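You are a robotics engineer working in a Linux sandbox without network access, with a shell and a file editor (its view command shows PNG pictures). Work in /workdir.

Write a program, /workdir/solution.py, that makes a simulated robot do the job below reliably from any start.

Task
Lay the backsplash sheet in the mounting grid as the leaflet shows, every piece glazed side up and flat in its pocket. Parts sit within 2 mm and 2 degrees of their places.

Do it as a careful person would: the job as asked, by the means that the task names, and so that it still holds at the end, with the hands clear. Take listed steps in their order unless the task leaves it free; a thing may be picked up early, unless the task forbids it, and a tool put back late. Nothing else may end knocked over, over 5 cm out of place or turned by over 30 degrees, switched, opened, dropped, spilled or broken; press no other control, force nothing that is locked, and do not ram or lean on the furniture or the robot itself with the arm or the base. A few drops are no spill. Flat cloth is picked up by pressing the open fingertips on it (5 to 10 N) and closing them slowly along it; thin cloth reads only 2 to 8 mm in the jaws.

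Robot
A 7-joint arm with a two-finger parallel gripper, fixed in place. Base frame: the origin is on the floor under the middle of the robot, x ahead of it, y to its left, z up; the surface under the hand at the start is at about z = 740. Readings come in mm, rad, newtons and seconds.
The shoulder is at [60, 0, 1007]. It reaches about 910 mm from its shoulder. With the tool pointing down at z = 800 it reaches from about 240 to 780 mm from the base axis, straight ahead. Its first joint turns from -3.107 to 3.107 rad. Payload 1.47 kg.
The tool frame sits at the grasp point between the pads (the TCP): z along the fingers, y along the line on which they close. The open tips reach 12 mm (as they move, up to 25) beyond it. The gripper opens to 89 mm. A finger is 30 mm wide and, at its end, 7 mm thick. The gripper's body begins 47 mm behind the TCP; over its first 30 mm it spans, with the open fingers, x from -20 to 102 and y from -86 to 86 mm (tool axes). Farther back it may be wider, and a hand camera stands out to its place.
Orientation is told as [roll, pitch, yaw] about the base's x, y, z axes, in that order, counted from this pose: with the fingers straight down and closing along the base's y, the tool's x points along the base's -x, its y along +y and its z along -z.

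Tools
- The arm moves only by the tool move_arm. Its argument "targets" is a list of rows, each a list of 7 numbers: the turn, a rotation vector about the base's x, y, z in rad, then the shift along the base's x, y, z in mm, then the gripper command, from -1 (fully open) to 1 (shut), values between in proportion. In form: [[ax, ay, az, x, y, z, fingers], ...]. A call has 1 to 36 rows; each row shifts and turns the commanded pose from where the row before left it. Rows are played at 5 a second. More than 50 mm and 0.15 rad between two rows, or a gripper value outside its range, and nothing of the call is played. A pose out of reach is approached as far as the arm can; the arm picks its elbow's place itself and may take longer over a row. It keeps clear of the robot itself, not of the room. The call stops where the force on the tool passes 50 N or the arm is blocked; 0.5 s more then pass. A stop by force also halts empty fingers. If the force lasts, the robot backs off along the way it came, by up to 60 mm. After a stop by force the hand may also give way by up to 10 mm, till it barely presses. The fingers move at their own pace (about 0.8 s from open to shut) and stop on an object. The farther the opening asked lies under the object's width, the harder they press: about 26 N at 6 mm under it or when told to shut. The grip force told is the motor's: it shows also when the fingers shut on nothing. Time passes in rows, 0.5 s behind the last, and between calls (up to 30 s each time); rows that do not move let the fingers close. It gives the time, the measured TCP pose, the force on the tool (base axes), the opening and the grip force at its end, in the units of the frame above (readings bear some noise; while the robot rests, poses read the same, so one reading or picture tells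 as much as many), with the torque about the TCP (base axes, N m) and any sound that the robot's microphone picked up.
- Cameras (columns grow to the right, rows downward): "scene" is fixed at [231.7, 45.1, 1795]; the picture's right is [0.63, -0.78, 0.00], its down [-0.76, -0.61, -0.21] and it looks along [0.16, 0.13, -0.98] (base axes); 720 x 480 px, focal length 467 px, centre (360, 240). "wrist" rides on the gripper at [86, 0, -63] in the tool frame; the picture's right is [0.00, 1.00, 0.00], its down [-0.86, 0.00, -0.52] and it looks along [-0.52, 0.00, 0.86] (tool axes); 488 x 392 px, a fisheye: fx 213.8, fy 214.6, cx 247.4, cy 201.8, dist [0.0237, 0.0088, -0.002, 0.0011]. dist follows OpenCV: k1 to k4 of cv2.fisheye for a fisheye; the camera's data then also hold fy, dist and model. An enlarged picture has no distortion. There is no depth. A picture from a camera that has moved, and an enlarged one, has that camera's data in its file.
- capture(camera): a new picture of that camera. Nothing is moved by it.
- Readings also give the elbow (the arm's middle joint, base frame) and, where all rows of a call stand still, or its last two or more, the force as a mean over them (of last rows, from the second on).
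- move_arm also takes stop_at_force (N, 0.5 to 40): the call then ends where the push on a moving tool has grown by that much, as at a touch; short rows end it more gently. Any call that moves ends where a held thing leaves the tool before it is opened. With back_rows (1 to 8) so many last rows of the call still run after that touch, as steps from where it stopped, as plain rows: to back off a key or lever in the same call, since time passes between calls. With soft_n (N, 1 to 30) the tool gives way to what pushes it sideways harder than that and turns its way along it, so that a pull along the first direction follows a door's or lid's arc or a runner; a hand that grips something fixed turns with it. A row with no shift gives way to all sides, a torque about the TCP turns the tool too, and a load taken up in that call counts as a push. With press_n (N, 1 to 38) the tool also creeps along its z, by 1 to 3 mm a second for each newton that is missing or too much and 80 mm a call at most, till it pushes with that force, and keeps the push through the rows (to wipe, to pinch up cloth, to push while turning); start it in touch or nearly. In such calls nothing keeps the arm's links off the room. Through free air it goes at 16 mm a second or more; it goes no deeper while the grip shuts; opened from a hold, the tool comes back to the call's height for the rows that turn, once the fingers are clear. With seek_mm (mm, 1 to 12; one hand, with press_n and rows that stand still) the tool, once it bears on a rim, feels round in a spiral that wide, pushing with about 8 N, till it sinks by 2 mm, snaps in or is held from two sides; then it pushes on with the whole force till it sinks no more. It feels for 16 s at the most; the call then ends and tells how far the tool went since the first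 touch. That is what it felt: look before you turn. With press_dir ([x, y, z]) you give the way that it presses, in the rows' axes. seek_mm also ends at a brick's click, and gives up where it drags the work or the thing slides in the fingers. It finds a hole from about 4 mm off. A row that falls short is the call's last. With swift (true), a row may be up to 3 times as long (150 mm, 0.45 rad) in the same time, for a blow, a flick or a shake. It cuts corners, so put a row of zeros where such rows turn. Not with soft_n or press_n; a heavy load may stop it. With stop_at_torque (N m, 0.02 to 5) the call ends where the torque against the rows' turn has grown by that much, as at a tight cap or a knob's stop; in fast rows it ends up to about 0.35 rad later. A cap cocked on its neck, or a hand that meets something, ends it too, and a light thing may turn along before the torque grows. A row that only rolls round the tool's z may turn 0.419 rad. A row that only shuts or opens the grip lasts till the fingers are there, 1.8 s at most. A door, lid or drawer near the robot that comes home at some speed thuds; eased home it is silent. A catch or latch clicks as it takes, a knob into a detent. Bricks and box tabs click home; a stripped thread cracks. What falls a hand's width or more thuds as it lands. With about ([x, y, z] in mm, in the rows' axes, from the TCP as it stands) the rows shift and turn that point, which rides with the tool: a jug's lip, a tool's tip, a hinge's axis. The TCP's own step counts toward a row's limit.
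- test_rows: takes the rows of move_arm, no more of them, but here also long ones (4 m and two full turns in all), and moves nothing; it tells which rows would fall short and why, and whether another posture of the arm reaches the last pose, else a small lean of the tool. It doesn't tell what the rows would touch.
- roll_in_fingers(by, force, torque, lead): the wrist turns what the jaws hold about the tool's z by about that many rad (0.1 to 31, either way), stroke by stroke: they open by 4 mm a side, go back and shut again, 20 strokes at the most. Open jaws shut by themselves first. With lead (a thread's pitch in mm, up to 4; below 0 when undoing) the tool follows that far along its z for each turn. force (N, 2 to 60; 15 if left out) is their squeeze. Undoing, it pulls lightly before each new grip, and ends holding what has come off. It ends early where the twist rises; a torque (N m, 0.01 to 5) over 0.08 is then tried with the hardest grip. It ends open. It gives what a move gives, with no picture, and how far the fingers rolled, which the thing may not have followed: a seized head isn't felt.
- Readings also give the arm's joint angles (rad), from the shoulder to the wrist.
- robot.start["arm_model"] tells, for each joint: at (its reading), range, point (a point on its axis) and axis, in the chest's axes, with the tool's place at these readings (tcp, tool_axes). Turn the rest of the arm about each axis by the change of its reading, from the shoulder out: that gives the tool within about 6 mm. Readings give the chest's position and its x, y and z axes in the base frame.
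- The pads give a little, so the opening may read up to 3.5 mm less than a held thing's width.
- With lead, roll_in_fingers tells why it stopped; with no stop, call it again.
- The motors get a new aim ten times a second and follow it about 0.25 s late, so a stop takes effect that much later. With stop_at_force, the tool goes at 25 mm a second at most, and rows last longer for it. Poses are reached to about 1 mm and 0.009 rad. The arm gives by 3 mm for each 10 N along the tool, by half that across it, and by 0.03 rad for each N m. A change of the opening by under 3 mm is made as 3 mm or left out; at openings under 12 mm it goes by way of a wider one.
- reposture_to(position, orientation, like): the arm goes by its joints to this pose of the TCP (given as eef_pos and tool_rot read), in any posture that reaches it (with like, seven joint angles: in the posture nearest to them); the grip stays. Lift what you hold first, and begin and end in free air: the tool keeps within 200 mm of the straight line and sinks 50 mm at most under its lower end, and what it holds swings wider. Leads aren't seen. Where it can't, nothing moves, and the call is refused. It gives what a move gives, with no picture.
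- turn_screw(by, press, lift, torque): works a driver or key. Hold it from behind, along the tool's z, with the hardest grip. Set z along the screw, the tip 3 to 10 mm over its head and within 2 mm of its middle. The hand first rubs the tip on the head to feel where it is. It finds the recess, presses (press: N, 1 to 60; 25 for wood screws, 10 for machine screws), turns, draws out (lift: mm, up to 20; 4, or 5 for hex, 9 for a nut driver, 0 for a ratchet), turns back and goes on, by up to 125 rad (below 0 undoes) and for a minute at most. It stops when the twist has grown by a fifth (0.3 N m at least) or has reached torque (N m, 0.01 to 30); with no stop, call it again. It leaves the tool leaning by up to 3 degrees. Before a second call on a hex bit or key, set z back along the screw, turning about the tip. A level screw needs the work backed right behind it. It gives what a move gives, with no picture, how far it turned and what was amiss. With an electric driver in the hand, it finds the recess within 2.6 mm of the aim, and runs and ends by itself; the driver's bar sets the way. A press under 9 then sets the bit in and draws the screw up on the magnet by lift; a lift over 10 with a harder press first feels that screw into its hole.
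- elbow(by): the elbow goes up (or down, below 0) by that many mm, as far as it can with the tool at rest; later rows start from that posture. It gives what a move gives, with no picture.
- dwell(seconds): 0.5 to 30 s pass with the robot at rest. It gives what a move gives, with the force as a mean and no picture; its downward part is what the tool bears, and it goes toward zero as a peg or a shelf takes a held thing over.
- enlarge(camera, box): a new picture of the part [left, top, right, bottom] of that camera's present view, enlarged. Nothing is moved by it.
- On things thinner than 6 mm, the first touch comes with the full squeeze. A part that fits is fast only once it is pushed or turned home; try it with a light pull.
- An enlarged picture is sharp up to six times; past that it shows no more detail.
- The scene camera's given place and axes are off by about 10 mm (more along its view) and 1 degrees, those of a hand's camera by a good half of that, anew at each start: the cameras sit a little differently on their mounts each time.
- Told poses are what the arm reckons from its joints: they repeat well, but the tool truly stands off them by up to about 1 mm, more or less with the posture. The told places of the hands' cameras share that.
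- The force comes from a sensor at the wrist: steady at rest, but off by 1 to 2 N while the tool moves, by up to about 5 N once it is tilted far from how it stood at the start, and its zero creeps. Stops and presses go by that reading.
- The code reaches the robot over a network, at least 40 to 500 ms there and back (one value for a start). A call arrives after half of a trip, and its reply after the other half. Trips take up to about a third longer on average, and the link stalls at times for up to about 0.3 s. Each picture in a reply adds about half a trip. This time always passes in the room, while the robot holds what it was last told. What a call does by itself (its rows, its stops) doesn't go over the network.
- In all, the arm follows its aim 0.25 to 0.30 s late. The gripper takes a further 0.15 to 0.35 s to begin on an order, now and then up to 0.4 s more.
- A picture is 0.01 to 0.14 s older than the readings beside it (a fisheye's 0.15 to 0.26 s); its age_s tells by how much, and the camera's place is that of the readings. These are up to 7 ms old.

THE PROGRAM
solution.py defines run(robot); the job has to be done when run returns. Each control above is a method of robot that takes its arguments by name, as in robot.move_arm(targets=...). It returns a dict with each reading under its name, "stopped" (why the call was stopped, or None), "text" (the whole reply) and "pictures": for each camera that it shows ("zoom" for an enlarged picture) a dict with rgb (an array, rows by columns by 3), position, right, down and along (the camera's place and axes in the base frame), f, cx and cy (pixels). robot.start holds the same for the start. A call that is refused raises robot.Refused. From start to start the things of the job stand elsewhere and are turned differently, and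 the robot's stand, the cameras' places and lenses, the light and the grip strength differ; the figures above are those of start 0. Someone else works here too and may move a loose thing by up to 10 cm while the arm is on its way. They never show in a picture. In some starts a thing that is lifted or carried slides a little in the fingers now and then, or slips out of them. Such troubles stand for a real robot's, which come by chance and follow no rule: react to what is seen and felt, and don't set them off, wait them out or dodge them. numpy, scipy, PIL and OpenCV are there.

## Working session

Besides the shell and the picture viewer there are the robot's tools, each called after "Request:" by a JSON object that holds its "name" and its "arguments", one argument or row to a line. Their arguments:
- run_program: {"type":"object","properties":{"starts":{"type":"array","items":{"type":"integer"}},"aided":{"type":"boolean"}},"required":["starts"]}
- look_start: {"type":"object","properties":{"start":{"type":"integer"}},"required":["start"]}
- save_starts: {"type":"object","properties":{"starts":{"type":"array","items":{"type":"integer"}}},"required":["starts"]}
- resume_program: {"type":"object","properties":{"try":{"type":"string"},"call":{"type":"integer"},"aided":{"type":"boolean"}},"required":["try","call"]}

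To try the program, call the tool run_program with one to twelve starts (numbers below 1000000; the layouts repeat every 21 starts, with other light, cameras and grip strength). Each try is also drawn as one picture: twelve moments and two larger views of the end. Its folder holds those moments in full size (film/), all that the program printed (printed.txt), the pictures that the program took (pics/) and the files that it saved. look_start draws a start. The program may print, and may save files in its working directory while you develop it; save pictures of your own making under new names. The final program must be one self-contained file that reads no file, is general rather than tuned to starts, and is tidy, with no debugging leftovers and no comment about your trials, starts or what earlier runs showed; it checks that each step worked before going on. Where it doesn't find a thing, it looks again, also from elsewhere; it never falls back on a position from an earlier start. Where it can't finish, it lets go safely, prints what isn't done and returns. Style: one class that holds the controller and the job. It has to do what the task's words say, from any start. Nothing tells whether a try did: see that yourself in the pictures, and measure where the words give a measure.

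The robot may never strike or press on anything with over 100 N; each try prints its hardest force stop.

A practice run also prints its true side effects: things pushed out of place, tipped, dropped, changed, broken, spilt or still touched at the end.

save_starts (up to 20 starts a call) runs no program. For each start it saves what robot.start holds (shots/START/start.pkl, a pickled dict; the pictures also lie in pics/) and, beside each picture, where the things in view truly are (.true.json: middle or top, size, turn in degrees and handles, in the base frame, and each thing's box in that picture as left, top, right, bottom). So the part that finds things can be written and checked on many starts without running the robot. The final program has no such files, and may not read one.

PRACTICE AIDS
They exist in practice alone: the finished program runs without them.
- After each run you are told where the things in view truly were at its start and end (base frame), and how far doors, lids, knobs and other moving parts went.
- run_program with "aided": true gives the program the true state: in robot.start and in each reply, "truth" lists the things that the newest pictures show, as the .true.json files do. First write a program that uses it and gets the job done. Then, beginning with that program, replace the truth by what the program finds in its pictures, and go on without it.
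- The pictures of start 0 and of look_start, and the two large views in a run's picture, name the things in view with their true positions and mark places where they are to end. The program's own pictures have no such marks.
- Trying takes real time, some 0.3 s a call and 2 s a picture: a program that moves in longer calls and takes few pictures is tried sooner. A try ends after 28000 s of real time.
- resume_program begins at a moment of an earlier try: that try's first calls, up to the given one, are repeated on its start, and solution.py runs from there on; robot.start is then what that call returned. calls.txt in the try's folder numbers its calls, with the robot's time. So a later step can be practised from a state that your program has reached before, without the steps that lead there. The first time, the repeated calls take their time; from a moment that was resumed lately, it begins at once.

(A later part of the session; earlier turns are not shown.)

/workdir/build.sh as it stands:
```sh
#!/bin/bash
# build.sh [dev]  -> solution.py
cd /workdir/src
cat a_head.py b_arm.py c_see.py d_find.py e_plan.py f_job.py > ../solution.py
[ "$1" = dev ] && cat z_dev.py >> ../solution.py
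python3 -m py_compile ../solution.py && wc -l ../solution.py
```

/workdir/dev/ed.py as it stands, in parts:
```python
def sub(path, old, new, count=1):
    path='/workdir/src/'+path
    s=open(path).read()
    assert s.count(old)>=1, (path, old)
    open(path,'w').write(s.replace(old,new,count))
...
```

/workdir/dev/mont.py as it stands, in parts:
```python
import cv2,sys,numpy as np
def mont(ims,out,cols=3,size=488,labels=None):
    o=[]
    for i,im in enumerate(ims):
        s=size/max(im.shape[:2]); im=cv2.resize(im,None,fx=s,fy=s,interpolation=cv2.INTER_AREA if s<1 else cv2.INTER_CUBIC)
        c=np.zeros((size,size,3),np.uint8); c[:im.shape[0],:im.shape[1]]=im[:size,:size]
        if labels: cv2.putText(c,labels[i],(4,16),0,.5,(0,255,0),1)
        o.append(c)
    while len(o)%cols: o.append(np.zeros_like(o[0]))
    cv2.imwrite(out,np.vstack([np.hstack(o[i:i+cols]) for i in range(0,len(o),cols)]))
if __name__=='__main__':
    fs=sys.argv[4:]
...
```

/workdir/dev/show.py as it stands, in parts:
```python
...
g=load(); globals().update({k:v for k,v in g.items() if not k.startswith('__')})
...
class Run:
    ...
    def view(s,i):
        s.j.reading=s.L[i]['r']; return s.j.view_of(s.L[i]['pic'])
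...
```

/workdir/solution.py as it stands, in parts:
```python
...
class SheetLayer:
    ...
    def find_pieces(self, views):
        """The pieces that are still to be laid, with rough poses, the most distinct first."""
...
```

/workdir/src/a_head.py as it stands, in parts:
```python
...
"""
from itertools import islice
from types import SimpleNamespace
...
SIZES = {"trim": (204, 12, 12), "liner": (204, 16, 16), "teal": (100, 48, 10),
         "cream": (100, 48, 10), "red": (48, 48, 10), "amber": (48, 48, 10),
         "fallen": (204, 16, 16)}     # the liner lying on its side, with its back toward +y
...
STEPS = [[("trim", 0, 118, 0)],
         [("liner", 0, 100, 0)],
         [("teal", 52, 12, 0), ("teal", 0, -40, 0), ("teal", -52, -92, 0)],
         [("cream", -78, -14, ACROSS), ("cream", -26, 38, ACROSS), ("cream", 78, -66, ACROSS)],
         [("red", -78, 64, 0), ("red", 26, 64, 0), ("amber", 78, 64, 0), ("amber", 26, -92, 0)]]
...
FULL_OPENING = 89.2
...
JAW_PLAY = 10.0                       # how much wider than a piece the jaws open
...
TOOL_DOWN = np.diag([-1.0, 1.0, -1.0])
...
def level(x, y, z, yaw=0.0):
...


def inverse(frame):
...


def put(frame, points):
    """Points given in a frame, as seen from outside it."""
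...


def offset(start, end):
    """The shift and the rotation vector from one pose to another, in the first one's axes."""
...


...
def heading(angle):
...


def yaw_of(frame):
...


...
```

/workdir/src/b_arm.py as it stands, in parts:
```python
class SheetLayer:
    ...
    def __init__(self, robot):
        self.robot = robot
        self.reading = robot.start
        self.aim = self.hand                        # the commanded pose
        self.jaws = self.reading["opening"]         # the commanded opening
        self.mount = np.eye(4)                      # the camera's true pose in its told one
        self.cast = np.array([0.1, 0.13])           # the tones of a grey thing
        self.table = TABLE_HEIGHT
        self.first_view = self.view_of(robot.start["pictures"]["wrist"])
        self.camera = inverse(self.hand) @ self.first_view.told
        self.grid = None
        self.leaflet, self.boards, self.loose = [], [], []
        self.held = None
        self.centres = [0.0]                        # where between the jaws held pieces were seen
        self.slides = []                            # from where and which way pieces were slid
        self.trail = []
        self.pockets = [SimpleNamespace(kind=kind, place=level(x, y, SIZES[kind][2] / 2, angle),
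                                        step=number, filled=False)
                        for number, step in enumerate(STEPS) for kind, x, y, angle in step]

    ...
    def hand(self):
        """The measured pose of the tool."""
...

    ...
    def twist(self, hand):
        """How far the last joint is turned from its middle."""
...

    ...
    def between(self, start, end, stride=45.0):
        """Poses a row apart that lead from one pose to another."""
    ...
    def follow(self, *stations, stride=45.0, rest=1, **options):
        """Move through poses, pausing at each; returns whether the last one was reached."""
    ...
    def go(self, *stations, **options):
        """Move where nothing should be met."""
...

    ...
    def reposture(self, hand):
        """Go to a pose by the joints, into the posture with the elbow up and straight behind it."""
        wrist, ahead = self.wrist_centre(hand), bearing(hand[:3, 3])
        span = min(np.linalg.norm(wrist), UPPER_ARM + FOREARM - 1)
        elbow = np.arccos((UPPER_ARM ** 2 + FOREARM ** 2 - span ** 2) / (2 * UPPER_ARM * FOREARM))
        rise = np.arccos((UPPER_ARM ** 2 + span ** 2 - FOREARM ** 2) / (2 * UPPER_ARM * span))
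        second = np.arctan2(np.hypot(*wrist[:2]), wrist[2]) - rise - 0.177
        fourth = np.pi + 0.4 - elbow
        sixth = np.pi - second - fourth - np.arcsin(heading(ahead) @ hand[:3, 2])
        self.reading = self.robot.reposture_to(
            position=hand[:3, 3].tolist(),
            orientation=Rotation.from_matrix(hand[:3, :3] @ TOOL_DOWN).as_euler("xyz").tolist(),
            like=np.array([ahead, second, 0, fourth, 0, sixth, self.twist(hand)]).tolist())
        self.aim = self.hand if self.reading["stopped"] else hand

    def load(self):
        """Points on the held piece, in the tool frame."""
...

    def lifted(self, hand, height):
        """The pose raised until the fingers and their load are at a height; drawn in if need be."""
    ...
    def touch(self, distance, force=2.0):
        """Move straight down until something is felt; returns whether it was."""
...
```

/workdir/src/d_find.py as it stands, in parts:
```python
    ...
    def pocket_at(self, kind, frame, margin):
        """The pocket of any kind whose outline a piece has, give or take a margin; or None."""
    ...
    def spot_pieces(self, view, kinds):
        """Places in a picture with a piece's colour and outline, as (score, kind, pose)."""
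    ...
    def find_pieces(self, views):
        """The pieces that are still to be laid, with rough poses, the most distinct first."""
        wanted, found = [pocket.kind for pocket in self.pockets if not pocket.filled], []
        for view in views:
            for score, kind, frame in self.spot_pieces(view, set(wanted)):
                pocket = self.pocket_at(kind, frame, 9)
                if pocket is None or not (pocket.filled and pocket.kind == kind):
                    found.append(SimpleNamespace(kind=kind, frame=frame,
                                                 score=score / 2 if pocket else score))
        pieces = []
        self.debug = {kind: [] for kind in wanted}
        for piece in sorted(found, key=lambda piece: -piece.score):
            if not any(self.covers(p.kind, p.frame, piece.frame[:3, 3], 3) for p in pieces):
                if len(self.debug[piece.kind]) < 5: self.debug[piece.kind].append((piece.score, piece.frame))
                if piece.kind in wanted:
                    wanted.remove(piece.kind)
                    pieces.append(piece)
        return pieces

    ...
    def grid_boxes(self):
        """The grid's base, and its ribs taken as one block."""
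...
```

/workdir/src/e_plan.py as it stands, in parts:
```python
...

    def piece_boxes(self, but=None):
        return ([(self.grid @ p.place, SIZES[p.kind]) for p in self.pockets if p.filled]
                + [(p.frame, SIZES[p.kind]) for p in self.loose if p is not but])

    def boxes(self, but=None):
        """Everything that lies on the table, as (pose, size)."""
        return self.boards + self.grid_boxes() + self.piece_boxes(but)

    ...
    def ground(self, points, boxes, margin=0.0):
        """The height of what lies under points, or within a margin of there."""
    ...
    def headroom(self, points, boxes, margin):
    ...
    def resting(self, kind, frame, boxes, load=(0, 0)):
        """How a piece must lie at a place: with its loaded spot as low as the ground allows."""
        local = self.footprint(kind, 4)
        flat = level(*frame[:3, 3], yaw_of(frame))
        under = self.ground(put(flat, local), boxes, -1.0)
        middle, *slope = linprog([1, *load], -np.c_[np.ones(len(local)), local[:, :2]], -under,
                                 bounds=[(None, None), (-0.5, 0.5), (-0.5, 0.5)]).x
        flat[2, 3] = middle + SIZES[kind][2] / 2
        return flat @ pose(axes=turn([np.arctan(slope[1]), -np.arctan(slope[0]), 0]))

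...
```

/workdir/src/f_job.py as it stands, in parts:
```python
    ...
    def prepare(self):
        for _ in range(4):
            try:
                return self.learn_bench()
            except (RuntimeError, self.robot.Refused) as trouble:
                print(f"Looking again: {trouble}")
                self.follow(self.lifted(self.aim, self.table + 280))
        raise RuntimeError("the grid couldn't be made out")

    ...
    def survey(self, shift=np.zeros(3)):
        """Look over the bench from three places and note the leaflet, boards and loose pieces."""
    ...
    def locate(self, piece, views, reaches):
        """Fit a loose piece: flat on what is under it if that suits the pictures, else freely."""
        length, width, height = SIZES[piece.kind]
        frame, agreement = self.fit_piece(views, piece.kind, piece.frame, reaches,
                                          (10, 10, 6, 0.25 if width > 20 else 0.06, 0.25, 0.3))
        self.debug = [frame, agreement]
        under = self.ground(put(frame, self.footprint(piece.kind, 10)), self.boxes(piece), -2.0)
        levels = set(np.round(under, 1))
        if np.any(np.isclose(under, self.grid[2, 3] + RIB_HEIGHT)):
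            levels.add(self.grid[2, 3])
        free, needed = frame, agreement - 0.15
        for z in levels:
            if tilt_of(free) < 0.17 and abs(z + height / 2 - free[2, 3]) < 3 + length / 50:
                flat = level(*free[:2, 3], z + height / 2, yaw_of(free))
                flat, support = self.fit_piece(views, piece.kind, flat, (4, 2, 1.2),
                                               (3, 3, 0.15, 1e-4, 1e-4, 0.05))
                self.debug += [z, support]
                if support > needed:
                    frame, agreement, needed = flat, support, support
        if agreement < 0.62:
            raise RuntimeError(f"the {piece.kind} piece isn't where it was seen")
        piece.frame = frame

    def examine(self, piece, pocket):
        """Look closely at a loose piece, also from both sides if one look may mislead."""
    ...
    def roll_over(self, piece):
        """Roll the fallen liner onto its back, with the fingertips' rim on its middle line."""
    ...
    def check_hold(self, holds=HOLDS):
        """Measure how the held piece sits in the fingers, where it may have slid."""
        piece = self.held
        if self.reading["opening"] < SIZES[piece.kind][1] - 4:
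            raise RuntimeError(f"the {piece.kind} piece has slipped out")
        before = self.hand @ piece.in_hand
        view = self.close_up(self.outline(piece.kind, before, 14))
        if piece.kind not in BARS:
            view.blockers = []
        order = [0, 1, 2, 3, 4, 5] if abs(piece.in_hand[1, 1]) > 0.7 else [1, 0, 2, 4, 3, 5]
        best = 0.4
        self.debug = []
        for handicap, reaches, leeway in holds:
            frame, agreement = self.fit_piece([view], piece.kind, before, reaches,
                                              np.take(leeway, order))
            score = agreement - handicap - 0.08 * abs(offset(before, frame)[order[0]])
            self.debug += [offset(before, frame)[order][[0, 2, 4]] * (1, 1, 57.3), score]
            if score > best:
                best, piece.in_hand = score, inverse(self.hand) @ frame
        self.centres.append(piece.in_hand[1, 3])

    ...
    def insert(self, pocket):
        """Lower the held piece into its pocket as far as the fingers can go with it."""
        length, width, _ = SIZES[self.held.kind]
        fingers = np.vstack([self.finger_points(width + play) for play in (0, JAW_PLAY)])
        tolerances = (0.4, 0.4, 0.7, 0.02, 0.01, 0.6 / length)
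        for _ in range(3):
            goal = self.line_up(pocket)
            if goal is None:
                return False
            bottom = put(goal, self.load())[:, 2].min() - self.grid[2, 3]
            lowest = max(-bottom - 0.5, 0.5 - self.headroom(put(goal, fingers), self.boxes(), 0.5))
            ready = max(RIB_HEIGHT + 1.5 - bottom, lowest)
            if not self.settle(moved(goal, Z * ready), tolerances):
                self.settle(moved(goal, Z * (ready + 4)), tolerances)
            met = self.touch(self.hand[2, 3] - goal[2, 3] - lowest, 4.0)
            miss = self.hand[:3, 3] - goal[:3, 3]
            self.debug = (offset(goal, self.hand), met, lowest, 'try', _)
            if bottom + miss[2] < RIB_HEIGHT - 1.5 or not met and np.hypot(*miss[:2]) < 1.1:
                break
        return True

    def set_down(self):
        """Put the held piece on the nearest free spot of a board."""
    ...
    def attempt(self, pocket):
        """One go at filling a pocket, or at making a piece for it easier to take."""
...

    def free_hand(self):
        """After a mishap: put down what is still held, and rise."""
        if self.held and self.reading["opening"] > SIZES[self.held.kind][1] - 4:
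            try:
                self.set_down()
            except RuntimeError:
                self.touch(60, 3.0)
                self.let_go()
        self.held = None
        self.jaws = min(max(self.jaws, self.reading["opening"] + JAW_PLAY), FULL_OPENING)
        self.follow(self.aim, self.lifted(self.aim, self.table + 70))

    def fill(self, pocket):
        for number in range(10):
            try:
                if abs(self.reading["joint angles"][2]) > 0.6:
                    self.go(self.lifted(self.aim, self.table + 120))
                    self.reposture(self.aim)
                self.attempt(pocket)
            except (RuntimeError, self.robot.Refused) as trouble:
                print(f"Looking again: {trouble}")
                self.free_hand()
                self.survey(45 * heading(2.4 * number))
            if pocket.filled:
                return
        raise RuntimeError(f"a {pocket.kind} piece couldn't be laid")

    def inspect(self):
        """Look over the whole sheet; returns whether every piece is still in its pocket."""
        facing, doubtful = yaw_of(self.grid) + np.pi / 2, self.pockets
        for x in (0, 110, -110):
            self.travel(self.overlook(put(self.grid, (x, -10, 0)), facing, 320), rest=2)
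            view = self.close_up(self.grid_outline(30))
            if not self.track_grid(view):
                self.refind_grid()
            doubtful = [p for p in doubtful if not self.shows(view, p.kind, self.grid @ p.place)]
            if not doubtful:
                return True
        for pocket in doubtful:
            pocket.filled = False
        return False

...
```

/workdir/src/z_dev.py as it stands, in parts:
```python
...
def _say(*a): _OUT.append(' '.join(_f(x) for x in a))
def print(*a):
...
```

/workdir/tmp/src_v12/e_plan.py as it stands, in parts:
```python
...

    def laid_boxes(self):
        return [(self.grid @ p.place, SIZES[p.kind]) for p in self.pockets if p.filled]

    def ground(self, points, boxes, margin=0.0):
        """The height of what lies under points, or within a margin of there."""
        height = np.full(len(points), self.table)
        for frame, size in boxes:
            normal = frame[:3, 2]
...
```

```bash
cd /workdir; cat dev/ed.py; python3 - <<'E'
import sys; sys.path.insert(0,'dev')
from ed import *
sub('e_plan.py','''        under = self.ground(put(flat, local), boxes, -1.0)
        middle''','''        under = self.ground(put(frame, local), boxes, -1.0)
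        middle''')
E
./build.sh dev; python3 dev/t_slide.py
```

```text
def sub(path, old, new, count=1):
    path='/workdir/src/'+path
    s=open(path).read()
    assert s.count(old)>=1, (path, old)
    open(path,'w').write(s.replace(old,new,count))
def between(path, a, b, new):
    path='/workdir/src/'+path
    s=open(path).read(); i=s.index(a); j=s.index(b,i+1) if b else len(s)
    open(path,'w').write(s[:i]+new+s[j:])
1621 ../solution.py
015_start16 piece [-126.11  -81.11    2.44] yaw 89 tilt 23 boards [array([281.05, -19.84]), array([-271.25,  -34.87])]
   spot [ -0.14 -15.     5.  ] shift [32.  0.  0.] z 761.9 tilt 0 4.7s
   spot [ -4.79 -15.     5.  ] shift [ 19.78 -60.87   0.  ] z 756.6 tilt 13 4.7s
   spot [  3.06 -15.     5.  ] shift [26.77 29.73  0.  ] z 761.9 tilt 0 2.7s
015_start1 piece [-153.25    4.69   -6.9 ] yaw 90 tilt 0 boards [array([-309.  ,   23.13]), array([270.71, -36.5 ])]
   spot [-16.4    0.18   5.  ] shift [  -1.24 -119.99   -0.  ] z 745.1 tilt 0 6.2s
   spot [-16.4    0.18   5.  ] shift [  -1.24 -119.99   -0.  ] z 745.1 tilt 0 6.0s
   spot [-16.4    0.18   5.  ] shift [  -1.24 -119.99   -0.  ] z 745.1 tilt 0 5.9s
016_start1 piece [-238.09  149.51    5.29] yaw 103 tilt 13 boards [array([271.39, -36.29]), array([-308.91,   21.64])]
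   spot [-41.     7.32   5.  ] shift [  3.34 -31.82  -0.  ] z 757.3 tilt 0 4.2s
   spot [-41.    -5.05   5.  ] shift [ 32.36 -23.51  -0.  ] z 757.3 tilt 0 4.1s
   spot [-28.7  15.    5. ] shift [-10.71 -11.89  -0.  ] z 757.3 tilt 0 4.4s
016_start1 piece [-330.46  161.38    3.  ] yaw 113 tilt 17 boards [array([271.39, -36.29]), array([-308.91,   21.64])]
   spot [-15.     4.93   5.  ] shift [ 24.72 -76.08  -0.  ] z 757.3 tilt 0 7.8s
   spot [-15.     1.28   5.  ] shift [ 95.01 -42.3   -0.  ] z 757.3 tilt 0 6.7s
   spot [-15.     9.74   5.  ] shift [ -72.   -124.71   -0.  ] z 757.3 tilt 0 6.6s
016_start19 piece [-414.39  126.85    4.92] yaw 58 tilt 27 boards [array([265.6 ,  -5.68]), array([-291.28,   -2.1 ])]
   spot [ -2.47 -15.     5.  ] shift [  9.89 -30.43  -0.  ] z 757.0 tilt 0 4.6s
   spot [  0.52 -15.     5.  ] shift [ 29.23 -13.02  -0.  ] z 757.0 tilt 0 4.0s
   spot [ -4.65 -15.     5.  ] shift [-36.   -62.35   0.  ] z 745.0 tilt 0 4.2s
016_start2 piece [165.04 120.2    3.23] yaw 117 tilt 19 boards [array([270.08, -12.63]), array([-263.5 ,  -14.37])]
   spot [-15.    11.33   5.  ] shift [-16.06 -17.84   0.  ] z 756.7 tilt 0 3.7s
   spot [-15.     6.54   5.  ] shift [  2.51 -23.87  -0.  ] z 756.7 tilt 0 3.4s
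   spot [-15.     2.78   5.  ] shift [ 25.89 -18.81  -0.  ] z 756.7 tilt 0 3.2s
016_start16 piece [-378.71   68.14    7.52] yaw 166 tilt 4 boards [array([280.93, -20.48]), array([-270.82,  -33.93])]
   spot [-0.64 15.    5.  ] shift [ 29.67 -91.3    0.  ] z 756.6 tilt 0 8.2s
   spot [-15.    2.1   5. ] shift [102.32 -45.55   0.  ] z 756.6 tilt 0 7.7s
   spot [-0.64 15.    5.  ] shift [ 29.67 -91.3    0.  ] z 756.6 tilt 0 8.1s
```

```bash
cd /workdir; grep -n -i "left the tool\|slip" runs/015_start16/calls.txt | cut -c1-200; sed -n 130,175p runs/015_start16/calls.txt | cut -c1-140; cat tmp/s.py
```

```text
130 229.2 s move_arm
131 231.0 s move_arm
132 232.3 s move_arm
133 235.2 s move_arm
134 236.3 s move_arm
135 238.3 s move_arm
136 238.6 s enlarge
137 242.7 s move_arm
138 243.0 s enlarge
139 245.2 s move_arm
140 245.4 s enlarge
141 248.1 s move_arm
142 250.2 s move_arm
143 251.4 s move_arm
144 253.4 s move_arm
145 255.0 s move_arm
146 257.4 s move_arm
147 257.7 s enlarge
148 260.4 s move_arm
149 260.7 s enlarge
150 263.5 s move_arm
151 263.7 s enlarge
152 270.0 s move_arm
153 270.3 s enlarge
154 272.5 s move_arm
155 272.7 s enlarge
156 275.2 s move_arm
157 277.4 s move_arm
158 278.6 s move_arm
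159 283.2 s move_arm
160 283.5 s capture
161 285.1 s move_arm
162 285.3 s enlarge
163 285.8 s capture
164 287.7 s move_arm
165 290.1 s move_arm
166 291.7 s move_arm
167 292.9 s move_arm
168 294.7 s move_arm
169 296.0 s move_arm
170 298.9 s move_arm
171 299.9 s move_arm
172 301.9 s move_arm
173 302.1 s enlarge
174 303.5 s move_arm
175 305.2 s reposture_to
j.survey()
p=[p for p in j.loose if p.kind=='liner'][0]
j.examine(p,j.pockets[1])
if (p.frame[:3,1]@(p.frame[:3,3]-j.grid[:3,3]))<0: p.frame=p.frame@level(0,0,0,np.pi)
for ov,force in ((7,5),(9,5),(8,8)):
    way=p.frame[:3,1]
    spot=put(p.frame,(0,8+7-ov,8+j.tip(0)+3))
    hand=min((j.posed(spot,yaw_of(p.frame@s)) for s in j.spins('liner')),key=lambda h:abs(j.twist(h)))
    j.jaws=0.; j.travel(moved(hand,Z*10)); j.settle(hand,(3,.5,1,.02,.02,.03))
    def rep(t):
        v=j.close_up(put(p.frame,lattice((-110,110),(-15,35),(-8,15))))
        _say(t,put(inverse(p.frame),j.hand[:3,3]-Z*j.tip(0)),np.array(j.reading['force'])@p.frame[:3,:3],j.reading['opening'],v.n)
    j.touch(6)
    pr=dict(press_n=force,press_dir=[0,0,-1])
    j.follow(j.aim,rest=2,**pr); rep('press')
    for k in range(3):
        j.follow(moved(j.aim,way*5.5),stride=2.,**pr); rep('step')
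    j.go(moved(j.aim,Z*20),stride=10.); rep('end')
    j.jaws=26.
    V=[j.look_at('liner',moved(p.frame,way*8),j.unposed(j.hand)[3],a) for a in (0,45,-45)]
    F,q=max((j.fit_piece(V,'liner',moved(p.frame,way*s),(8,4,2.5,1.5),(10,10,0.2,1e-3,1e-3,0.3)) for s in (0,8,16)),key=lambda r:r[1])
    _say('now',offset(p.frame,F),q); p.frame=F
```

```bash
cd /workdir; sed -n 175,200p runs/015_start16/calls.txt | cut -c1-140; cat > tmp/s.py <<'E'
j.jaws=58.
j.survey()
j.fill(j.pockets[3])
E
python3 dev/exp.py 015_start16 '[0,1,2]' tmp/s.py
```

```text
175 305.2 s reposture_to
176 308.6 s move_arm
177 308.9 s enlarge
178 311.1 s move_arm
179 311.3 s enlarge
180 313.8 s move_arm
181 316.3 s move_arm
182 317.5 s move_arm
183 320.2 s move_arm
184 321.8 s move_arm
185 324.4 s move_arm
186 324.7 s enlarge
187 327.4 s move_arm
188 327.7 s enlarge
189 330.4 s move_arm
190 330.7 s enlarge
191 338.2 s move_arm
192 338.5 s enlarge
193 340.1 s move_arm
194 340.3 s enlarge
195 342.1 s move_arm
196 342.3 s enlarge
197 345.3 s move_arm
198 346.6 s move_arm
199 349.7 s move_arm
200 351.1 s move_arm
1621 ../solution.py
```

Request:
{"name": "resume_program", "arguments": {
  "try": "015_start16",
  "call": 186
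}}

```text
start 16: the program ran to its end; ended at 401 s after 48 calls; force stops 0; side effects: none; picture: runs/022_start16/film.png
truly, at the start (base frame, mm): tile mounting grid middle [488.0, 449.0, 748.0], turned -45.0 degrees; herringbone tile middle [276.0, 514.0, 757.0], turned 42.0 degrees; herringbone tile middle [245.0, 597.0, 757.0], turned -131.0 degrees; herringbone tile middle [106.0, 606.0, 755.0], turned -45.0 degrees; herringbone tile middle [414.0, 621.0, 757.0], turned 26.0 degrees; herringbone tile middle [556.0, 276.0, 757.0], turned 49.0 degrees; herringbone tile middle [633.0, 205.0, 757.0], turned 45.0 degrees; accent tile middle [175.0, 661.0, 757.0], turned 64.0 degrees; accent tile middle [660.0, 345.0, 757.0], turned 45.0 degrees; accent tile middle [716.0, 288.0, 757.0], turned 45.0 degrees; accent tile middle [269.0, 765.0, 757.0], turned 121.0 degrees; pencil liner middle [713.0, 195.0, 760.0], turned 45.0 degrees; brass edge trim middle [745.0, 163.0, 758.0], turned 45.0 degrees; tile board middle [272.0, 618.0, 746.0], turned -48.0 degrees
truly, at the end (base frame, mm): tile mounting grid middle [488.0, 449.0, 748.0], turned -45.0 degrees; herringbone tile middle [459.0, 421.0, 757.0], turned 135.0 degrees; herringbone tile middle [245.0, 597.0, 757.0], turned -131.0 degrees; herringbone tile middle [106.0, 606.0, 755.0], turned -45.0 degrees; herringbone tile middle [414.0, 621.0, 757.0], turned 26.0 degrees; herringbone tile middle [533.0, 420.0, 757.0], turned -45.0 degrees; herringbone tile middle [633.0, 205.0, 757.0], turned 45.0 degrees; accent tile middle [175.0, 661.0, 757.0], turned 64.0 degrees; accent tile middle [660.0, 345.0, 757.0], turned 45.0 degrees; accent tile middle [716.0, 288.0, 757.0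], turned 45.0 degrees; accent tile middle [269.0, 765.0, 757.0], turned 121.0 degrees; pencil liner middle [558.0, 520.0, 760.0], turned 135.0 degrees; brass edge trim middle [572.0, 532.0, 758.0], turned 135.0 degrees; trim board middle [672.0, 236.0, 746.0], turned -45.0 degrees; tile board middle [272.0, 618.0, 746.0], turned -48.0 degrees; backsplash leaflet middle [616.0, 728.0, 873.0], turned -45.0 degrees
```

```bash
cd /workdir; cut -c1-200 runs/022_start16/dev.txt
```

```text
   track_grid [-0.05  0.03  0.   -0.   -0.    0.01] 0.89 #3
   find_pieces trim* teal 0.88 0.41 0.39 0.38 cream 0.95 0.94 0.93 red 0.97 0.92 amber 0.93 0.90 #3
   locate teal [340.45 481.66 754.5 ] yaw43.5 tilt22.5 | free [340.45 481.66 754.5 ] yaw43.5 tilt22.5 1.00 #4
   locate teal [340.4  481.69 754.37] yaw43.5 tilt22.4 | free [340.4  481.69 754.37] yaw43.5 tilt22.4 1.00 #6
   plan_slide [  1.56 -15.     5.  ] [370.25 470.14 761.94] yaw43.9 tilt0.0 #6
   feel -0.96 #6
   drag [ 29.84 -11.55   0.  ] #6
   locate teal [367.49 472.11 762.07] yaw43.3 tilt0.0 | free [367.56 472.17 762.74] yaw43.3 tilt0.4 1.00 756.90 1.00 #7
   locate teal [367.57 472.13 762.27] yaw43.3 tilt0.0 | free [367.53 472.06 763.01] yaw43.3 tilt0.5 1.00 756.90 1.00 #9
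   locate teal [367.56 472.1  762.34] yaw43.3 tilt0.0 | free [367.55 472.08 762.87] yaw43.3 tilt0.4 1.00 756.90 1.00 #10
   settle True [ 0.32  0.18 -3.25] [-0.61 -0.02  0.35 -0.11 -0.11  0.2 ]
   check_hold [-0.28  0.03  0.01] 0.86 in hand [ 0.25 -0.7  19.63] #11
   pick [ 0.    0.   19.92] pitch 0.00 open 48.10 27.40 [ 0.25 -0.7  19.63] #11
   track_grid [-0.03 -0.    0.   -0.   -0.    0.09] 1.00 #12
   check_hold [ 0.97 -0.02  0.05] 0.77 [ 0.26 -0.39  0.01] 0.86 [ 1.04 -0.12  0.25] 0.61 in hand [ 0.52 -0.76 20.03] #13
   track_grid [-0.02 -0.03 -0.   -0.   -0.   -0.01] 0.92 #14
   settle True [ 0.55  1.03 -3.96] [-0.28  0.13 -0.34 -0.11  0.15 -0.34]
   insert [ -0.28  -0.3  -17.83  -0.11   0.15  -0.34] False 18.39 try 0 #14
   feel 0.10 #14
   confirm True 1.00 #15
   fill ===== teal t 400.60 [ 0.2   0.6  -0.39 -1.42] #15
```

```bash
cd /workdir; grep -n "teal" runs/016_start16/dev.txt | cut -c1-170; cat dev/show.py; python3 dev/show.py 022_start16 3 600 1r 2r 3r
```

```text
7:   find_pieces trim* trim 0.87 liner 0.75 0.23 0.23 0.23 teal 0.91 0.85 0.49 cream 0.95 0.92 0.85 0.12 red 0.97 0.92 amber 0.93 0.90 #8
39:   locate teal [554.51 276.47 756.66] yaw48.8 tilt0.0 | free [554.44 276.39 757.12] yaw48.8 tilt2.0 1.00 751.60 1.00 #28
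40:   locate teal [554.55 276.43 756.65] yaw48.8 tilt0.0 | free [554.55 276.41 756.8 ] yaw48.8 tilt0.7 1.00 751.60 1.00 #29
50:   fill ===== teal t 188.70 [ 0.91 -0.09  0.07  1.58] #33
51:   locate teal [274.9  514.07 756.58] yaw42.0 tilt0.0 | free [274.99 514.17 756.32] yaw42.0 tilt0.8 1.00 751.60 1.00 #34
52:   locate teal [275.   514.02 756.56] yaw42.0 tilt0.4 | free [275.   514.02 756.56] yaw42.0 tilt0.4 0.97 751.60 0.75 #35
62:   fill ===== teal t 229.30 [ 0.3   0.46 -0.28 -1.48] #39
63:   locate teal [105.   605.76 754.8 ] yaw135.7 tilt22.8 | free [105.   605.76 754.8 ] yaw135.7 tilt22.8 1.00 #40
64:   locate teal [105.13 605.88 754.79] yaw135.6 tilt22.5 | free [105.13 605.88 754.79] yaw135.6 tilt22.5 1.00 #42
65:   locate teal [104.99 605.79 754.63] yaw135.6 tilt22.6 | free [104.99 605.79 754.63] yaw135.6 tilt22.6 0.97 #43
75:   fill ===== teal t 270.50 [ 0.26  0.57 -0.27 -1.38] #47
import sys,pickle,glob,numpy as np,cv2
sys.path.insert(0,'/workdir/dev')
from mont import mont
def load():
    src=''.join(open(f'/workdir/src/{p}.py').read() for p in 'a_head b_arm c_see d_find e_plan f_job'.split())
    g={}; exec(compile(src,'sol','exec'),g); return g
g=load(); globals().update({k:v for k,v in g.items() if not k.startswith('__')})
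np.set_printoptions(precision=2,suppress=True,linewidth=200)
def D(v): return v*[1,1,1,57.3,57.3,57.3]
class Run:
    def __init__(s,n):
        s.dir=sorted(glob.glob(f'/workdir/runs/{int(n):03d}_*' if str(n).isdigit() else f'/workdir/runs/{n}'))[0]
        d=pickle.load(open(s.dir+'/log.pkl','rb')); s.d=d; s.L=d['log']
        j=s.j=SheetLayer.__new__(SheetLayer); j.table=d['table']; j.grid=d['grid']; j.leaflet=d['leaflet']; j.boards=d['boards']; j.loose=[]; j.held=None; j.pockets=[]
        f=[f for e in s.L for f in e['fits']][-1]; j.mount=f['mount']; j.cast=f['cast']
    def view(s,i):
        s.j.reading=s.L[i]['r']; return s.j.view_of(s.L[i]['pic'])
    def redo(s,f,**over):
        f=dict(f,**over); j=s.j; j.mount=f.get('mount0',f['mount']); j.cast=f['cast']; V=[s.view(i) for i in f['views']]
        if f['kind']=='grid': r=j.fit_grid(V,f['frame'],f['reaches'],*f['a'],**f['k'])
        else: r=j.fit_piece(V,f['kind'],f['frame'],f['reaches'],f['leeway'],f['blockers'])
        return V,r
    def draw(s,i,k=-1,size=640):
        e=s.L[i]; im=e['pic']['rgb'][...,::-1]; sc=size/im.shape[1]; im=cv2.resize(im,None,fx=sc,fy=sc,interpolation=cv2.INTER_CUBIC)
        if not e['fits']: return im
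        f=e['fits'][k]; V,(T,q)=s.redo(f); j=s.j; v=V[-1]
        for vv,rows in j.marks:
            if vv is not v or not len(rows): continue
            C=v.told@j.mount; P=put(T,rows[:,:3]); n=rows[:,3:6]@C[:3,:3].T
            miss=np.sum(n*(P-C[:3,3]),1)+rows[:,6]
            for p,m,er in zip(j.project(v,P+n*(rows[:,6]-miss)[:,None]),miss,rows[:,7]):
                cv2.circle(im,tuple(np.int32(((p+.5)*sc-.5)*16)),20,(0,255,0) if abs(m)<3.5*er else (0,0,255),-1,cv2.LINE_AA,4)
        sz=SIZES.get(f['kind'],(232,276,0)); c=np.array([[-1,-1,1],[1,-1,1],[1,1,1],[-1,1,1],[-1,-1,1]])*np.array(sz)/2
        P=np.concatenate([np.linspace(c[a],c[a+1],12) for a in range(4)])
        cv2.polylines(im,[np.int32(np.clip((j.project(v,put(T,P))+.5)*sc-.5,-1e4,1e4)*16)],False,(255,0,255),1,cv2.LINE_AA,4)
        return im
if __name__=='__main__':
    R=Run(sys.argv[1]); ids=sys.argv[4:]; size=int(sys.argv[3])
    ims=[R.L[int(i[:-1])]['pic']['rgb'][...,::-1].copy() if i.endswith('r') else R.draw(int(i),size=size) for i in ids]
    mont(ims,'/workdir/tmp/m.png',int(sys.argv[2]),size,ids)
```

View /workdir/tmp/m.png

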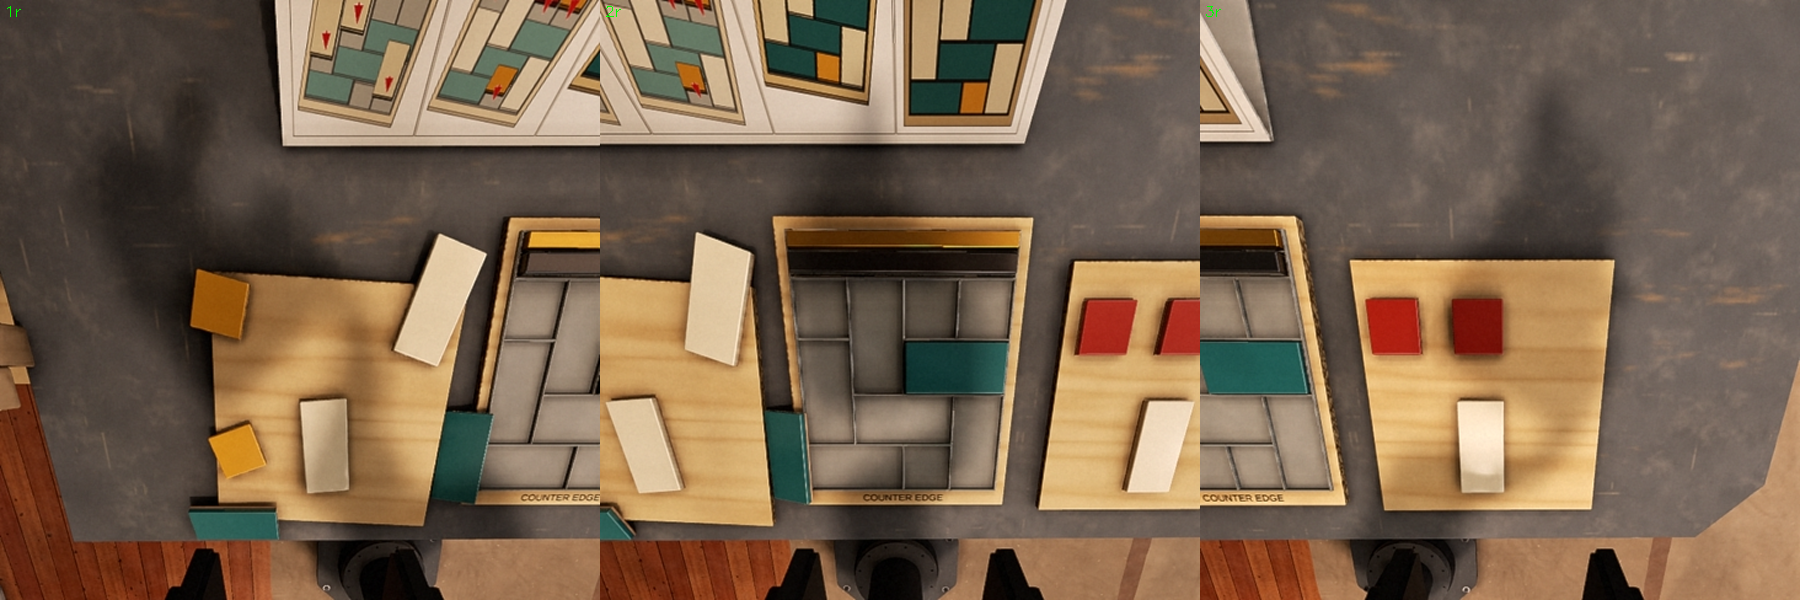

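```bash
cd /workdir; cat > tmp/t1.py <<'E'
import sys; sys.path.insert(0,'/workdir/dev')
from show import *
R=Run('022_start16'); j=R.j
j.pockets=[SimpleNamespace(kind=k,place=level(x,y,SIZES[k][2]/2,a),filled=False) for st in STEPS for k,x,y,a in st]
for p in j.pockets[:3]: p.filled=True
G=inverse(j.grid)
for i in (1,2,3):
    v=R.view(i)
    c=sorted(j.spot_pieces(v,{'teal'}),key=lambda c:-c[0])
    shown=[]
    for s,k,f in c:
        if all(np.linalg.norm(f[:3,3]-g[:3,3])>8 for g in shown):
            shown.append(f); print(i,'%.2f'%s,put(G,f[:3,3]),'%.0f'%np.degrees(yaw_of(G@f)), j.pocket_at(k,f,9) is not None)
E
python3 tmp/t1.py; cat dev/surveys.py
```

```text
1 0.88 [-128.43  -79.22    5.  ] 87 False
1 0.39 [-378.87 -156.85    5.  ] -177 False
1 0.15 [-105.22  -47.82    5.  ] -165 False
1 0.14 [-119.33  -75.97    5.  ] 117 False
2 0.58 [51.61 11.14  5.  ] -180 True
2 0.53 [-125.33  -80.69    5.  ] 87 False
2 0.18 [24.28 38.43  5.  ] 93 False
2 0.18 [75.58 37.17  5.  ] 90 False
2 0.14 [52.45 20.57  5.  ] -159 False
2 0.12 [ 25.19 -11.7    5.  ] 84 False
2 0.12 [-117.99  -76.73    5.  ] 114 False
3 0.21 [57.43 10.16  5.  ] -180 True
3 0.15 [82.79 36.97  5.  ] 84 False
from show import *
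import re,json,os
def surveys(pattern):
    """yield (name, run, views, known) for each survey in the runs; sets run.j up as it was then"""
    for d in sorted(glob.glob('/workdir/runs/'+pattern)):
        if not os.path.exists(d+'/dev.txt'): continue
        R=Run(os.path.basename(d)); lines=open(d+'/dev.txt').read().split('\n'); j=R.j
        s=int(d.split('start')[1])%21
        truth=[t for f in glob.glob(f'/workdir/shots/{s}/pics/000_*.true.json') for t in json.load(open(f))['things'] if 'board' not in t['name'] and 'grid' not in t['name'] and 'leaflet' not in t['name']]
        known=[('?',np.array(t['centre']),t['yaw']) for t in truth]
        for l in lines:
            m=re.match(r'\s+locate (\w+) \[(.*?)\] yaw(\S+) .* (\d\.\d\d) #',l)
            if m and float(re.search(r'free \[.*?\] \S+ \S+ (\S+)',l)[1])>0.85: known.append((m[1],np.array(m[2].split(),float),float(m[3])))
        filled=0; done=set()
        for l in lines:
            if 'fill =====' in l: filled+=1
            if 'find_pieces trim' in l:
                n=int(l.split('#')[1])
                mids=[i for i in range(max(n-6,0),n+1) if any(f['kind']=='grid' and f['reaches']==(8,4,2.5) for f in R.L[i]['fits'])]
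                m=mids[-1]; f=R.L[m]['fits'][0]; j.mount=f['mount']; j.cast=f['cast']
                j.grid=[f for i in range(m,n+1) for f in R.L[i]['fits'] if f['kind']=='grid'][-1]['out'][0]
                j.pockets=[SimpleNamespace(kind=kind, place=level(x, y, SIZES[kind][2] / 2, angle), filled=False) for step in STEPS for kind,x,y,angle in step]
                for p in j.pockets[:filled]: p.filled=True
                yield f'{os.path.basename(d)}#{m}',R,[R.view(i) for i in (m-1,m,m+1)],known
def right(kind,T,known):
    per=90 if kind in('red','amber') else 180
    return any(k in(kind,'?') and np.linalg.norm(c[:2]-T[:2,3])<11 and abs((np.degrees(yaw_of(T))-y+per/2)%per-per/2)<11 for k,c,y in known)
def chart_image(j,views,marks):
    ch=j.bench_chart(views,22,2.0,j.leaflet); im=np.uint8(ch.rgb[...,::-1]).copy()
    for T,size,col in marks:
        P=put(inverse(j.grid)@T,np.array([[-1,-1,0],[1,-1,0],[1,1,0],[-1,1,0]])*np.array(size)/2)
        cv2.polylines(im,[np.int32(np.c_[(P[:,1]+280)/2,(P[:,0]+580)/2]*16)],True,col,1,cv2.LINE_AA,4)
    return np.ascontiguousarray(im.transpose(1,0,2)[::-1])
if __name__=='__main__':
    ims=[]; T_={k:[] for k in SIZES}; F_={k:[] for k in SIZES}
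    for pat in sys.argv[1:]:
      for name,R,views,known in surveys(pat):
        j=R.j; marks=[]; bad=[]
        P=j.find_pieces(views)
        for p in P:
            ok=right(p.kind,p.frame,known); marks.append((p.frame,SIZES[p.kind],(0,255,0) if ok else (0,0,255)))
            if ok:
                T_[p.kind].append(p.score)
                if p.score<0.52: bad.append('weak %s %.2f'%(p.kind,p.score))
            else: bad.append('%s %.2f %s'%(p.kind,p.score,p.frame[:2,3]))
        for k,c in j.debug.items():
            F_[k]+=[s for s,T in c if not right(k,T,known)][:1]
            for s,T in c:
                if s>0.35 and not right(k,T,known): bad.append('decoy %s %.2f'%(k,s)); marks.append((T,SIZES[k],(255,0,255)))
        if len(P)<sum(not p.filled for p in j.pockets): bad.append('missing')
        if bad:
            print(name,bad); im=chart_image(j,views,marks); cv2.putText(im,name,(5,15),0,.5,(0,255,255)); ims.append(im)
    for k in SIZES: print(k,len(T_[k]),'true low',np.sort(T_[k])[:5],'false high',np.sort(F_[k])[::-1][:5])
    if ims:
        ims=ims[:9]; ims+=[ims[0]*0]*(-len(ims)%3)
        cv2.imwrite('/workdir/tmp/m.png',np.vstack([np.hstack(ims[i:i+3]) for i in range(0,len(ims),3)]))
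```

```bash
cd /workdir; cat >> tmp/t1.py <<'E'
P=j.find_pieces([R.view(i) for i in (1,2,3)])
for p in P: print(p.kind,'%.2f'%p.score,put(G,p.frame[:3,3]))
for s,f in j.debug['teal']: print(s,put(G,f[:3,3]),np.degrees(yaw_of(G@f)))
print([put(G,b[0][:3,3]) for b in j.boards], put(G,j.leaflet[0][0][:3,3]))
E
python3 tmp/t1.py | tail -16; grep -n "filled = True" solution.py
```

```text
3 0.15 [82.79 36.97  5.  ] 84 False
red 0.97 [275.37  48.46   5.  ]
cream 0.95 [-275.44  -69.16    5.  ]
cream 0.94 [277.54 -69.54   5.  ]
cream 0.93 [-172.66   69.18    5.  ]
amber 0.93 [-378.65   67.73    5.  ]
red 0.92 [195.37  48.35   5.  ]
amber 0.90 [-371.28  -70.67    5.  ]
teal 0.88 [-128.43  -79.22    5.  ]
teal 0.39 [-378.87 -156.85    5.  ]
0.8766874415782684 [-128.43  -79.22    5.  ] 87.07980828446189
0.38941496723513225 [-378.87 -156.85    5.  ] -176.92019171553483
0.3268192745143083 [52.55 12.11  5.  ] 168.07980828446463
0.3176482228005721 [52.97 12.22  5.  ] -167.9201917155347
0.2382581718869089 [52.43  9.34  5.  ] 165.07980828446446
[array([281.23, -20.06,  -6.  ]), array([-270.97,  -34.18,   -6.  ])] [-103.44  333.08   86.99]
1630:    for i in [0,1,2]: j.pockets[i].filled = True
```

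```bash
cd /workdir; python3 - <<'E'
import sys; sys.path.insert(0,'dev')
from ed import *
sub('a_head.py','from itertools import islice','from contextlib import suppress\nfrom itertools import islice')
sub('a_head.py','''        self.trail = []
''','''        self.false_leads = []                       # pieces that weren't there at a closer look
        self.trail = []
''')
sub('a_head.py','''        self.reading = robot.start
''','''        self.troubles = (RuntimeError, robot.Refused)
        self.reading = robot.start
''')
between('b_arm.py','        self.reading = self.robot.reposture_to(','    def load(','''        angles = Rotation.from_matrix(hand[:3, :3] @ TOOL_DOWN).as_euler("xyz")
        try:
            self.reading = self.robot.reposture_to(
                position=hand[:3, 3].tolist(), orientation=angles.tolist(),
                like=np.array([ahead, second, 0, fourth, 0, sixth, self.twist(hand)]).tolist())
            self.aim = self.hand if self.reading["stopped"] else hand
        except self.robot.Refused:
            self.follow(hand)

    def holding(self):
        return self.held is not None and self.reading["opening"] > SIZES[self.held.kind][1] - 4

''')
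sub('d_find.py','''                if pocket is None or not (pocket.filled and pocket.kind == kind):
                    found.append(SimpleNamespace(kind=kind, frame=frame,
                                                 score=score / 2 if pocket else score))
''','''                doubts = (pocket is not None) + sum(
                    lead.kind == kind and np.linalg.norm((lead.frame - frame)[:2, 3]) < 15
                    for lead in self.false_leads)
                if pocket is None or not (pocket.filled and pocket.kind == kind):
                    found.append(SimpleNamespace(kind=kind, frame=frame, score=score / 2 ** doubts))
''')
between('e_plan.py','    def piece_boxes(','    def boxes(','''    def laid_boxes(self):
        return [(self.grid @ p.place, SIZES[p.kind]) for p in self.pockets if p.filled]

    def piece_boxes(self, but=None):
        return self.laid_boxes() + [(p.frame, SIZES[p.kind]) for p in self.loose if p is not but]

''')
sub('f_job.py','''        if agreement < 0.62:
            raise''','''        home = self.pocket_at(piece.kind, frame, 3)
        laid = home and home.filled and abs(offset(self.grid @ home.place, frame)[2]) < 4
        if agreement < 0.62 or laid:
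            self.false_leads.append(piece)
            raise''')
sub('f_job.py','''            lowest = max(-bottom - 0.5, 0.5 - self.headroom(put(goal, fingers), self.boxes(), 0.5))
''','''            room = self.headroom(put(goal, fingers), self.grid_boxes() + self.laid_boxes(), 0.5)
            lowest = max(-bottom - 0.5, 0.5 - room)
''')
sub('f_job.py','''        if self.reading["opening"] < SIZES[piece.kind][1] - 4:
            raise''','''        if not self.holding():
            raise''')
sub('f_job.py','except (RuntimeError, self.robot.Refused) as trouble','except self.troubles as trouble',9)
between('f_job.py','    def free_hand(','    def inspect(','''    def free_hand(self):
        """After a mishap: put down what is still held, and rise."""
        if self.holding():
            with suppress(*self.troubles):
                self.set_down()
        holding, self.held = self.holding(), None
        if holding:
            self.touch(60, 3.0)
        self.jaws = min(max(self.jaws, self.reading["opening"] + JAW_PLAY), FULL_OPENING)
        self.follow(self.aim, self.lifted(self.aim, self.table + 70))

    def fill(self, pocket):
        """Fill a pocket; after each mishap the bench is looked over anew, from other places."""
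        lost = False
        for number in range(12):
            try:
                if lost:
                    self.survey(45 * heading(2.4 * number))
                if abs(self.reading["joint angles"][2]) > 0.6:
                    self.go(self.lifted(self.aim, self.table + 120))
                    self.reposture(self.aim)
                lost = False
                self.attempt(pocket)
            except self.troubles as trouble:
                print(f"Looking again: {trouble}")
                self.free_hand()
                lost = True
            if pocket.filled:
                return
        raise RuntimeError(f"a {pocket.kind} piece couldn't be laid")

''')
E
sed -i 's/j.loose=\[\]; j.held=None/j.loose=[]; j.false_leads=[]; j.held=None/' dev/show.py
./build.sh dev; sed -n 40,60p runs/013_start0/calls.txt; cat runs/021_start0/dev.txt | cut -c1-150 | tail -22
```

```text
1622 ../solution.py
40 75.5 s move_arm
41 75.5 s enlarge
42 75.7 s capture
43 77.4 s move_arm
44 79.0 s move_arm
45 81.2 s move_arm
46 82.6 s move_arm
47 83.6 s move_arm
48 84.6 s move_arm
49 85.7 s move_arm
50 88.1 s move_arm
51 88.9 s move_arm
52 90.7 s move_arm
53 90.7 s enlarge
54 94.6 s move_arm
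55 94.6 s enlarge
56 95.9 s move_arm
57 96.0 s enlarge
58 97.4 s move_arm
59 97.5 s enlarge
60 99.5 s move_arm
   locate liner [ 475.54 -188.94  759.89] yaw174.6 tilt0.0 | free [ 475.68 -188.99  760.15] yaw174.7 tilt0.4 0.97 751.80 0.98 #6
   settle True [ 1.43 -0.73  0.96] [ 0.45 -0.54 -0.25] [ 0.49 -0.25 -0.15  0.11 -0.   -0.17]
press [-0.7   7.93  7.95] [ 2.69 -0.85  6.7 ] 0.00 7
step [-0.96 13.93  8.65] [1.19 0.21 4.1 ] 0.00 8
step [-0.88 20.47  7.05] [-0.18  1.89  4.1 ] 0.00 9
step [-0.84 25.49  5.85] [-0.68  0.84  3.2 ] 0.00 10
end [ 0.15 24.48 23.45] [-0.02  0.2  -0.1 ] 0.00 11
now [ 0.4  13.22  0.19 -0.   -0.02  0.13] 0.67
   settle True [ 0.73  0.79 -2.34] [-0.17  0.66 -0.04] [-0.67  0.02  0.14  0.11 -0.   -0.04]
press [0.34 6.19 7.86] [ 2.59 -0.87  7.  ] 0.00 15
step [-0.37 10.64  8.66] [ 1.14 -1.5   6.2 ] 0.00 16
step [-0.42 17.77  8.76] [0.73 0.77 5.9 ] 0.00 17
step [-0.34 23.5   6.96] [-0.15  1.59  3.1 ] 0.00 18
end [ 0.95 22.61 24.66] [-0.3  -0.03 -0.4 ] 0.00 19
now [-0.   21.61  0.03  0.    0.   -0.04] 0.20
   settle True [ 0.4   1.13 -1.46] [-0.24 -0.44  0.47  0.11 -0.   -0.08]
press [ 0.29  6.97 -5.67] [-0.2  -0.02 -0.2 ] 0.00 23
step [-0.5  10.11 -8.17] [ 1.09 -4.22  7.5 ] 0.00 24
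step [-1.02 15.78 -8.17] [-0.27 -4.64  7.1 ] 0.00 25
step [-0.62 21.24 -8.17] [ 0.55 -4.87  8.2 ] 0.00 26
end [ 0.92 23.09  8.13] [-0.08 -0.21  0.  ] 0.00 27
now [-0.   -0.08  0.02  0.   -0.   -0.1 ] 0.29Traceback (most recent call last):
  File "<stdin>", line 4, in <module>
  File "/workdir/dev/ed.py", line 4, in sub
    assert s.count(old)>=1, (path, old)
           ^^^^^^^^^^^^^^^
AssertionError: ('/workdir/src/a_head.py', '        self.trail = []\n')
```

```bash
cd /workdir; python3 - <<'E'
import sys; sys.path.insert(0,'dev')
from ed import *
sub('b_arm.py','''        self.trail = []
''','''        self.false_leads = []                       # pieces that weren't there at a closer look
        self.trail = []
''')
sub('b_arm.py','''        self.reading = robot.start
''','''        self.troubles = (RuntimeError, robot.Refused)
        self.reading = robot.start
''')
between('b_arm.py','        self.reading = self.robot.reposture_to(','    def load(','''        angles = Rotation.from_matrix(hand[:3, :3] @ TOOL_DOWN).as_euler("xyz")
        try:
            self.reading = self.robot.reposture_to(
                position=hand[:3, 3].tolist(), orientation=angles.tolist(),
                like=np.array([ahead, second, 0, fourth, 0, sixth, self.twist(hand)]).tolist())
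            self.aim = self.hand if self.reading["stopped"] else hand
        except self.robot.Refused:
            self.follow(hand)

    def holding(self):
        return self.held is not None and self.reading["opening"] > SIZES[self.held.kind][1] - 4

''')
sub('d_find.py','''                if pocket is None or not (pocket.filled and pocket.kind == kind):
                    found.append(SimpleNamespace(kind=kind, frame=frame,
                                                 score=score / 2 if pocket else score))
''','''                doubts = (pocket is not None) + sum(
                    lead.kind == kind and np.linalg.norm((lead.frame - frame)[:2, 3]) < 15
                    for lead in self.false_leads)
                if pocket is None or not (pocket.filled and pocket.kind == kind):
                    found.append(SimpleNamespace(kind=kind, frame=frame, score=score / 2 ** doubts))
''')
between('e_plan.py','    def piece_boxes(','    def boxes(','''    def laid_boxes(self):
        return [(self.grid @ p.place, SIZES[p.kind]) for p in self.pockets if p.filled]

    def piece_boxes(self, but=None):
        return self.laid_boxes() + [(p.frame, SIZES[p.kind]) for p in self.loose if p is not but]

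''')
sub('f_job.py','''        if agreement < 0.62:
            raise''','''        home = self.pocket_at(piece.kind, frame, 3)
        laid = home and home.filled and abs(offset(self.grid @ home.place, frame)[2]) < 4
        if agreement < 0.62 or laid:
            self.false_leads.append(piece)
            raise''')
sub('f_job.py','''            lowest = max(-bottom - 0.5, 0.5 - self.headroom(put(goal, fingers), self.boxes(), 0.5))
''','''            room = self.headroom(put(goal, fingers), self.grid_boxes() + self.laid_boxes(), 0.5)
            lowest = max(-bottom - 0.5, 0.5 - room)
''')
sub('f_job.py','''        if self.reading["opening"] < SIZES[piece.kind][1] - 4:
            raise''','''        if not self.holding():
            raise''')
sub('f_job.py','except (RuntimeError, self.robot.Refused) as trouble','except self.troubles as trouble',9)
between('f_job.py','    def free_hand(','    def inspect(','''    def free_hand(self):
        """After a mishap: put down what is still held, and rise."""
        if self.holding():
            with suppress(*self.troubles):
                self.set_down()
        holding, self.held = self.holding(), None
        if holding:
            self.touch(60, 3.0)
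        self.jaws = min(max(self.jaws, self.reading["opening"] + JAW_PLAY), FULL_OPENING)
        self.follow(self.aim, self.lifted(self.aim, self.table + 70))

    def fill(self, pocket):
        """Fill a pocket; after each mishap the bench is looked over anew, from other places."""
        lost = False
        for number in range(12):
            try:
                if lost:
                    self.survey(45 * heading(2.4 * number))
                if abs(self.reading["joint angles"][2]) > 0.6:
                    self.go(self.lifted(self.aim, self.table + 120))
                    self.reposture(self.aim)
                lost = False
                self.attempt(pocket)
            except self.troubles as trouble:
                print(f"Looking again: {trouble}")
                self.free_hand()
                lost = True
            if pocket.filled:
                return
        raise RuntimeError(f"a {pocket.kind} piece couldn't be laid")

''')
E
cat > tmp/s.py <<'E'
j.survey()
p=[p for p in j.loose if p.kind=='liner'][0]
j.examine(p,j.pockets[1])
if (p.frame[:3,1]@(p.frame[:3,3]-j.grid[:3,3]))<0: p.frame=p.frame@level(0,0,0,np.pi)
j.roll_over(p)
_say('----')
j.survey()
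j.fill(j.pockets[1])
E
python3 dev/exp.py 013_start0 '[0]' tmp/s.py
```

```text
1642 ../solution.py
```

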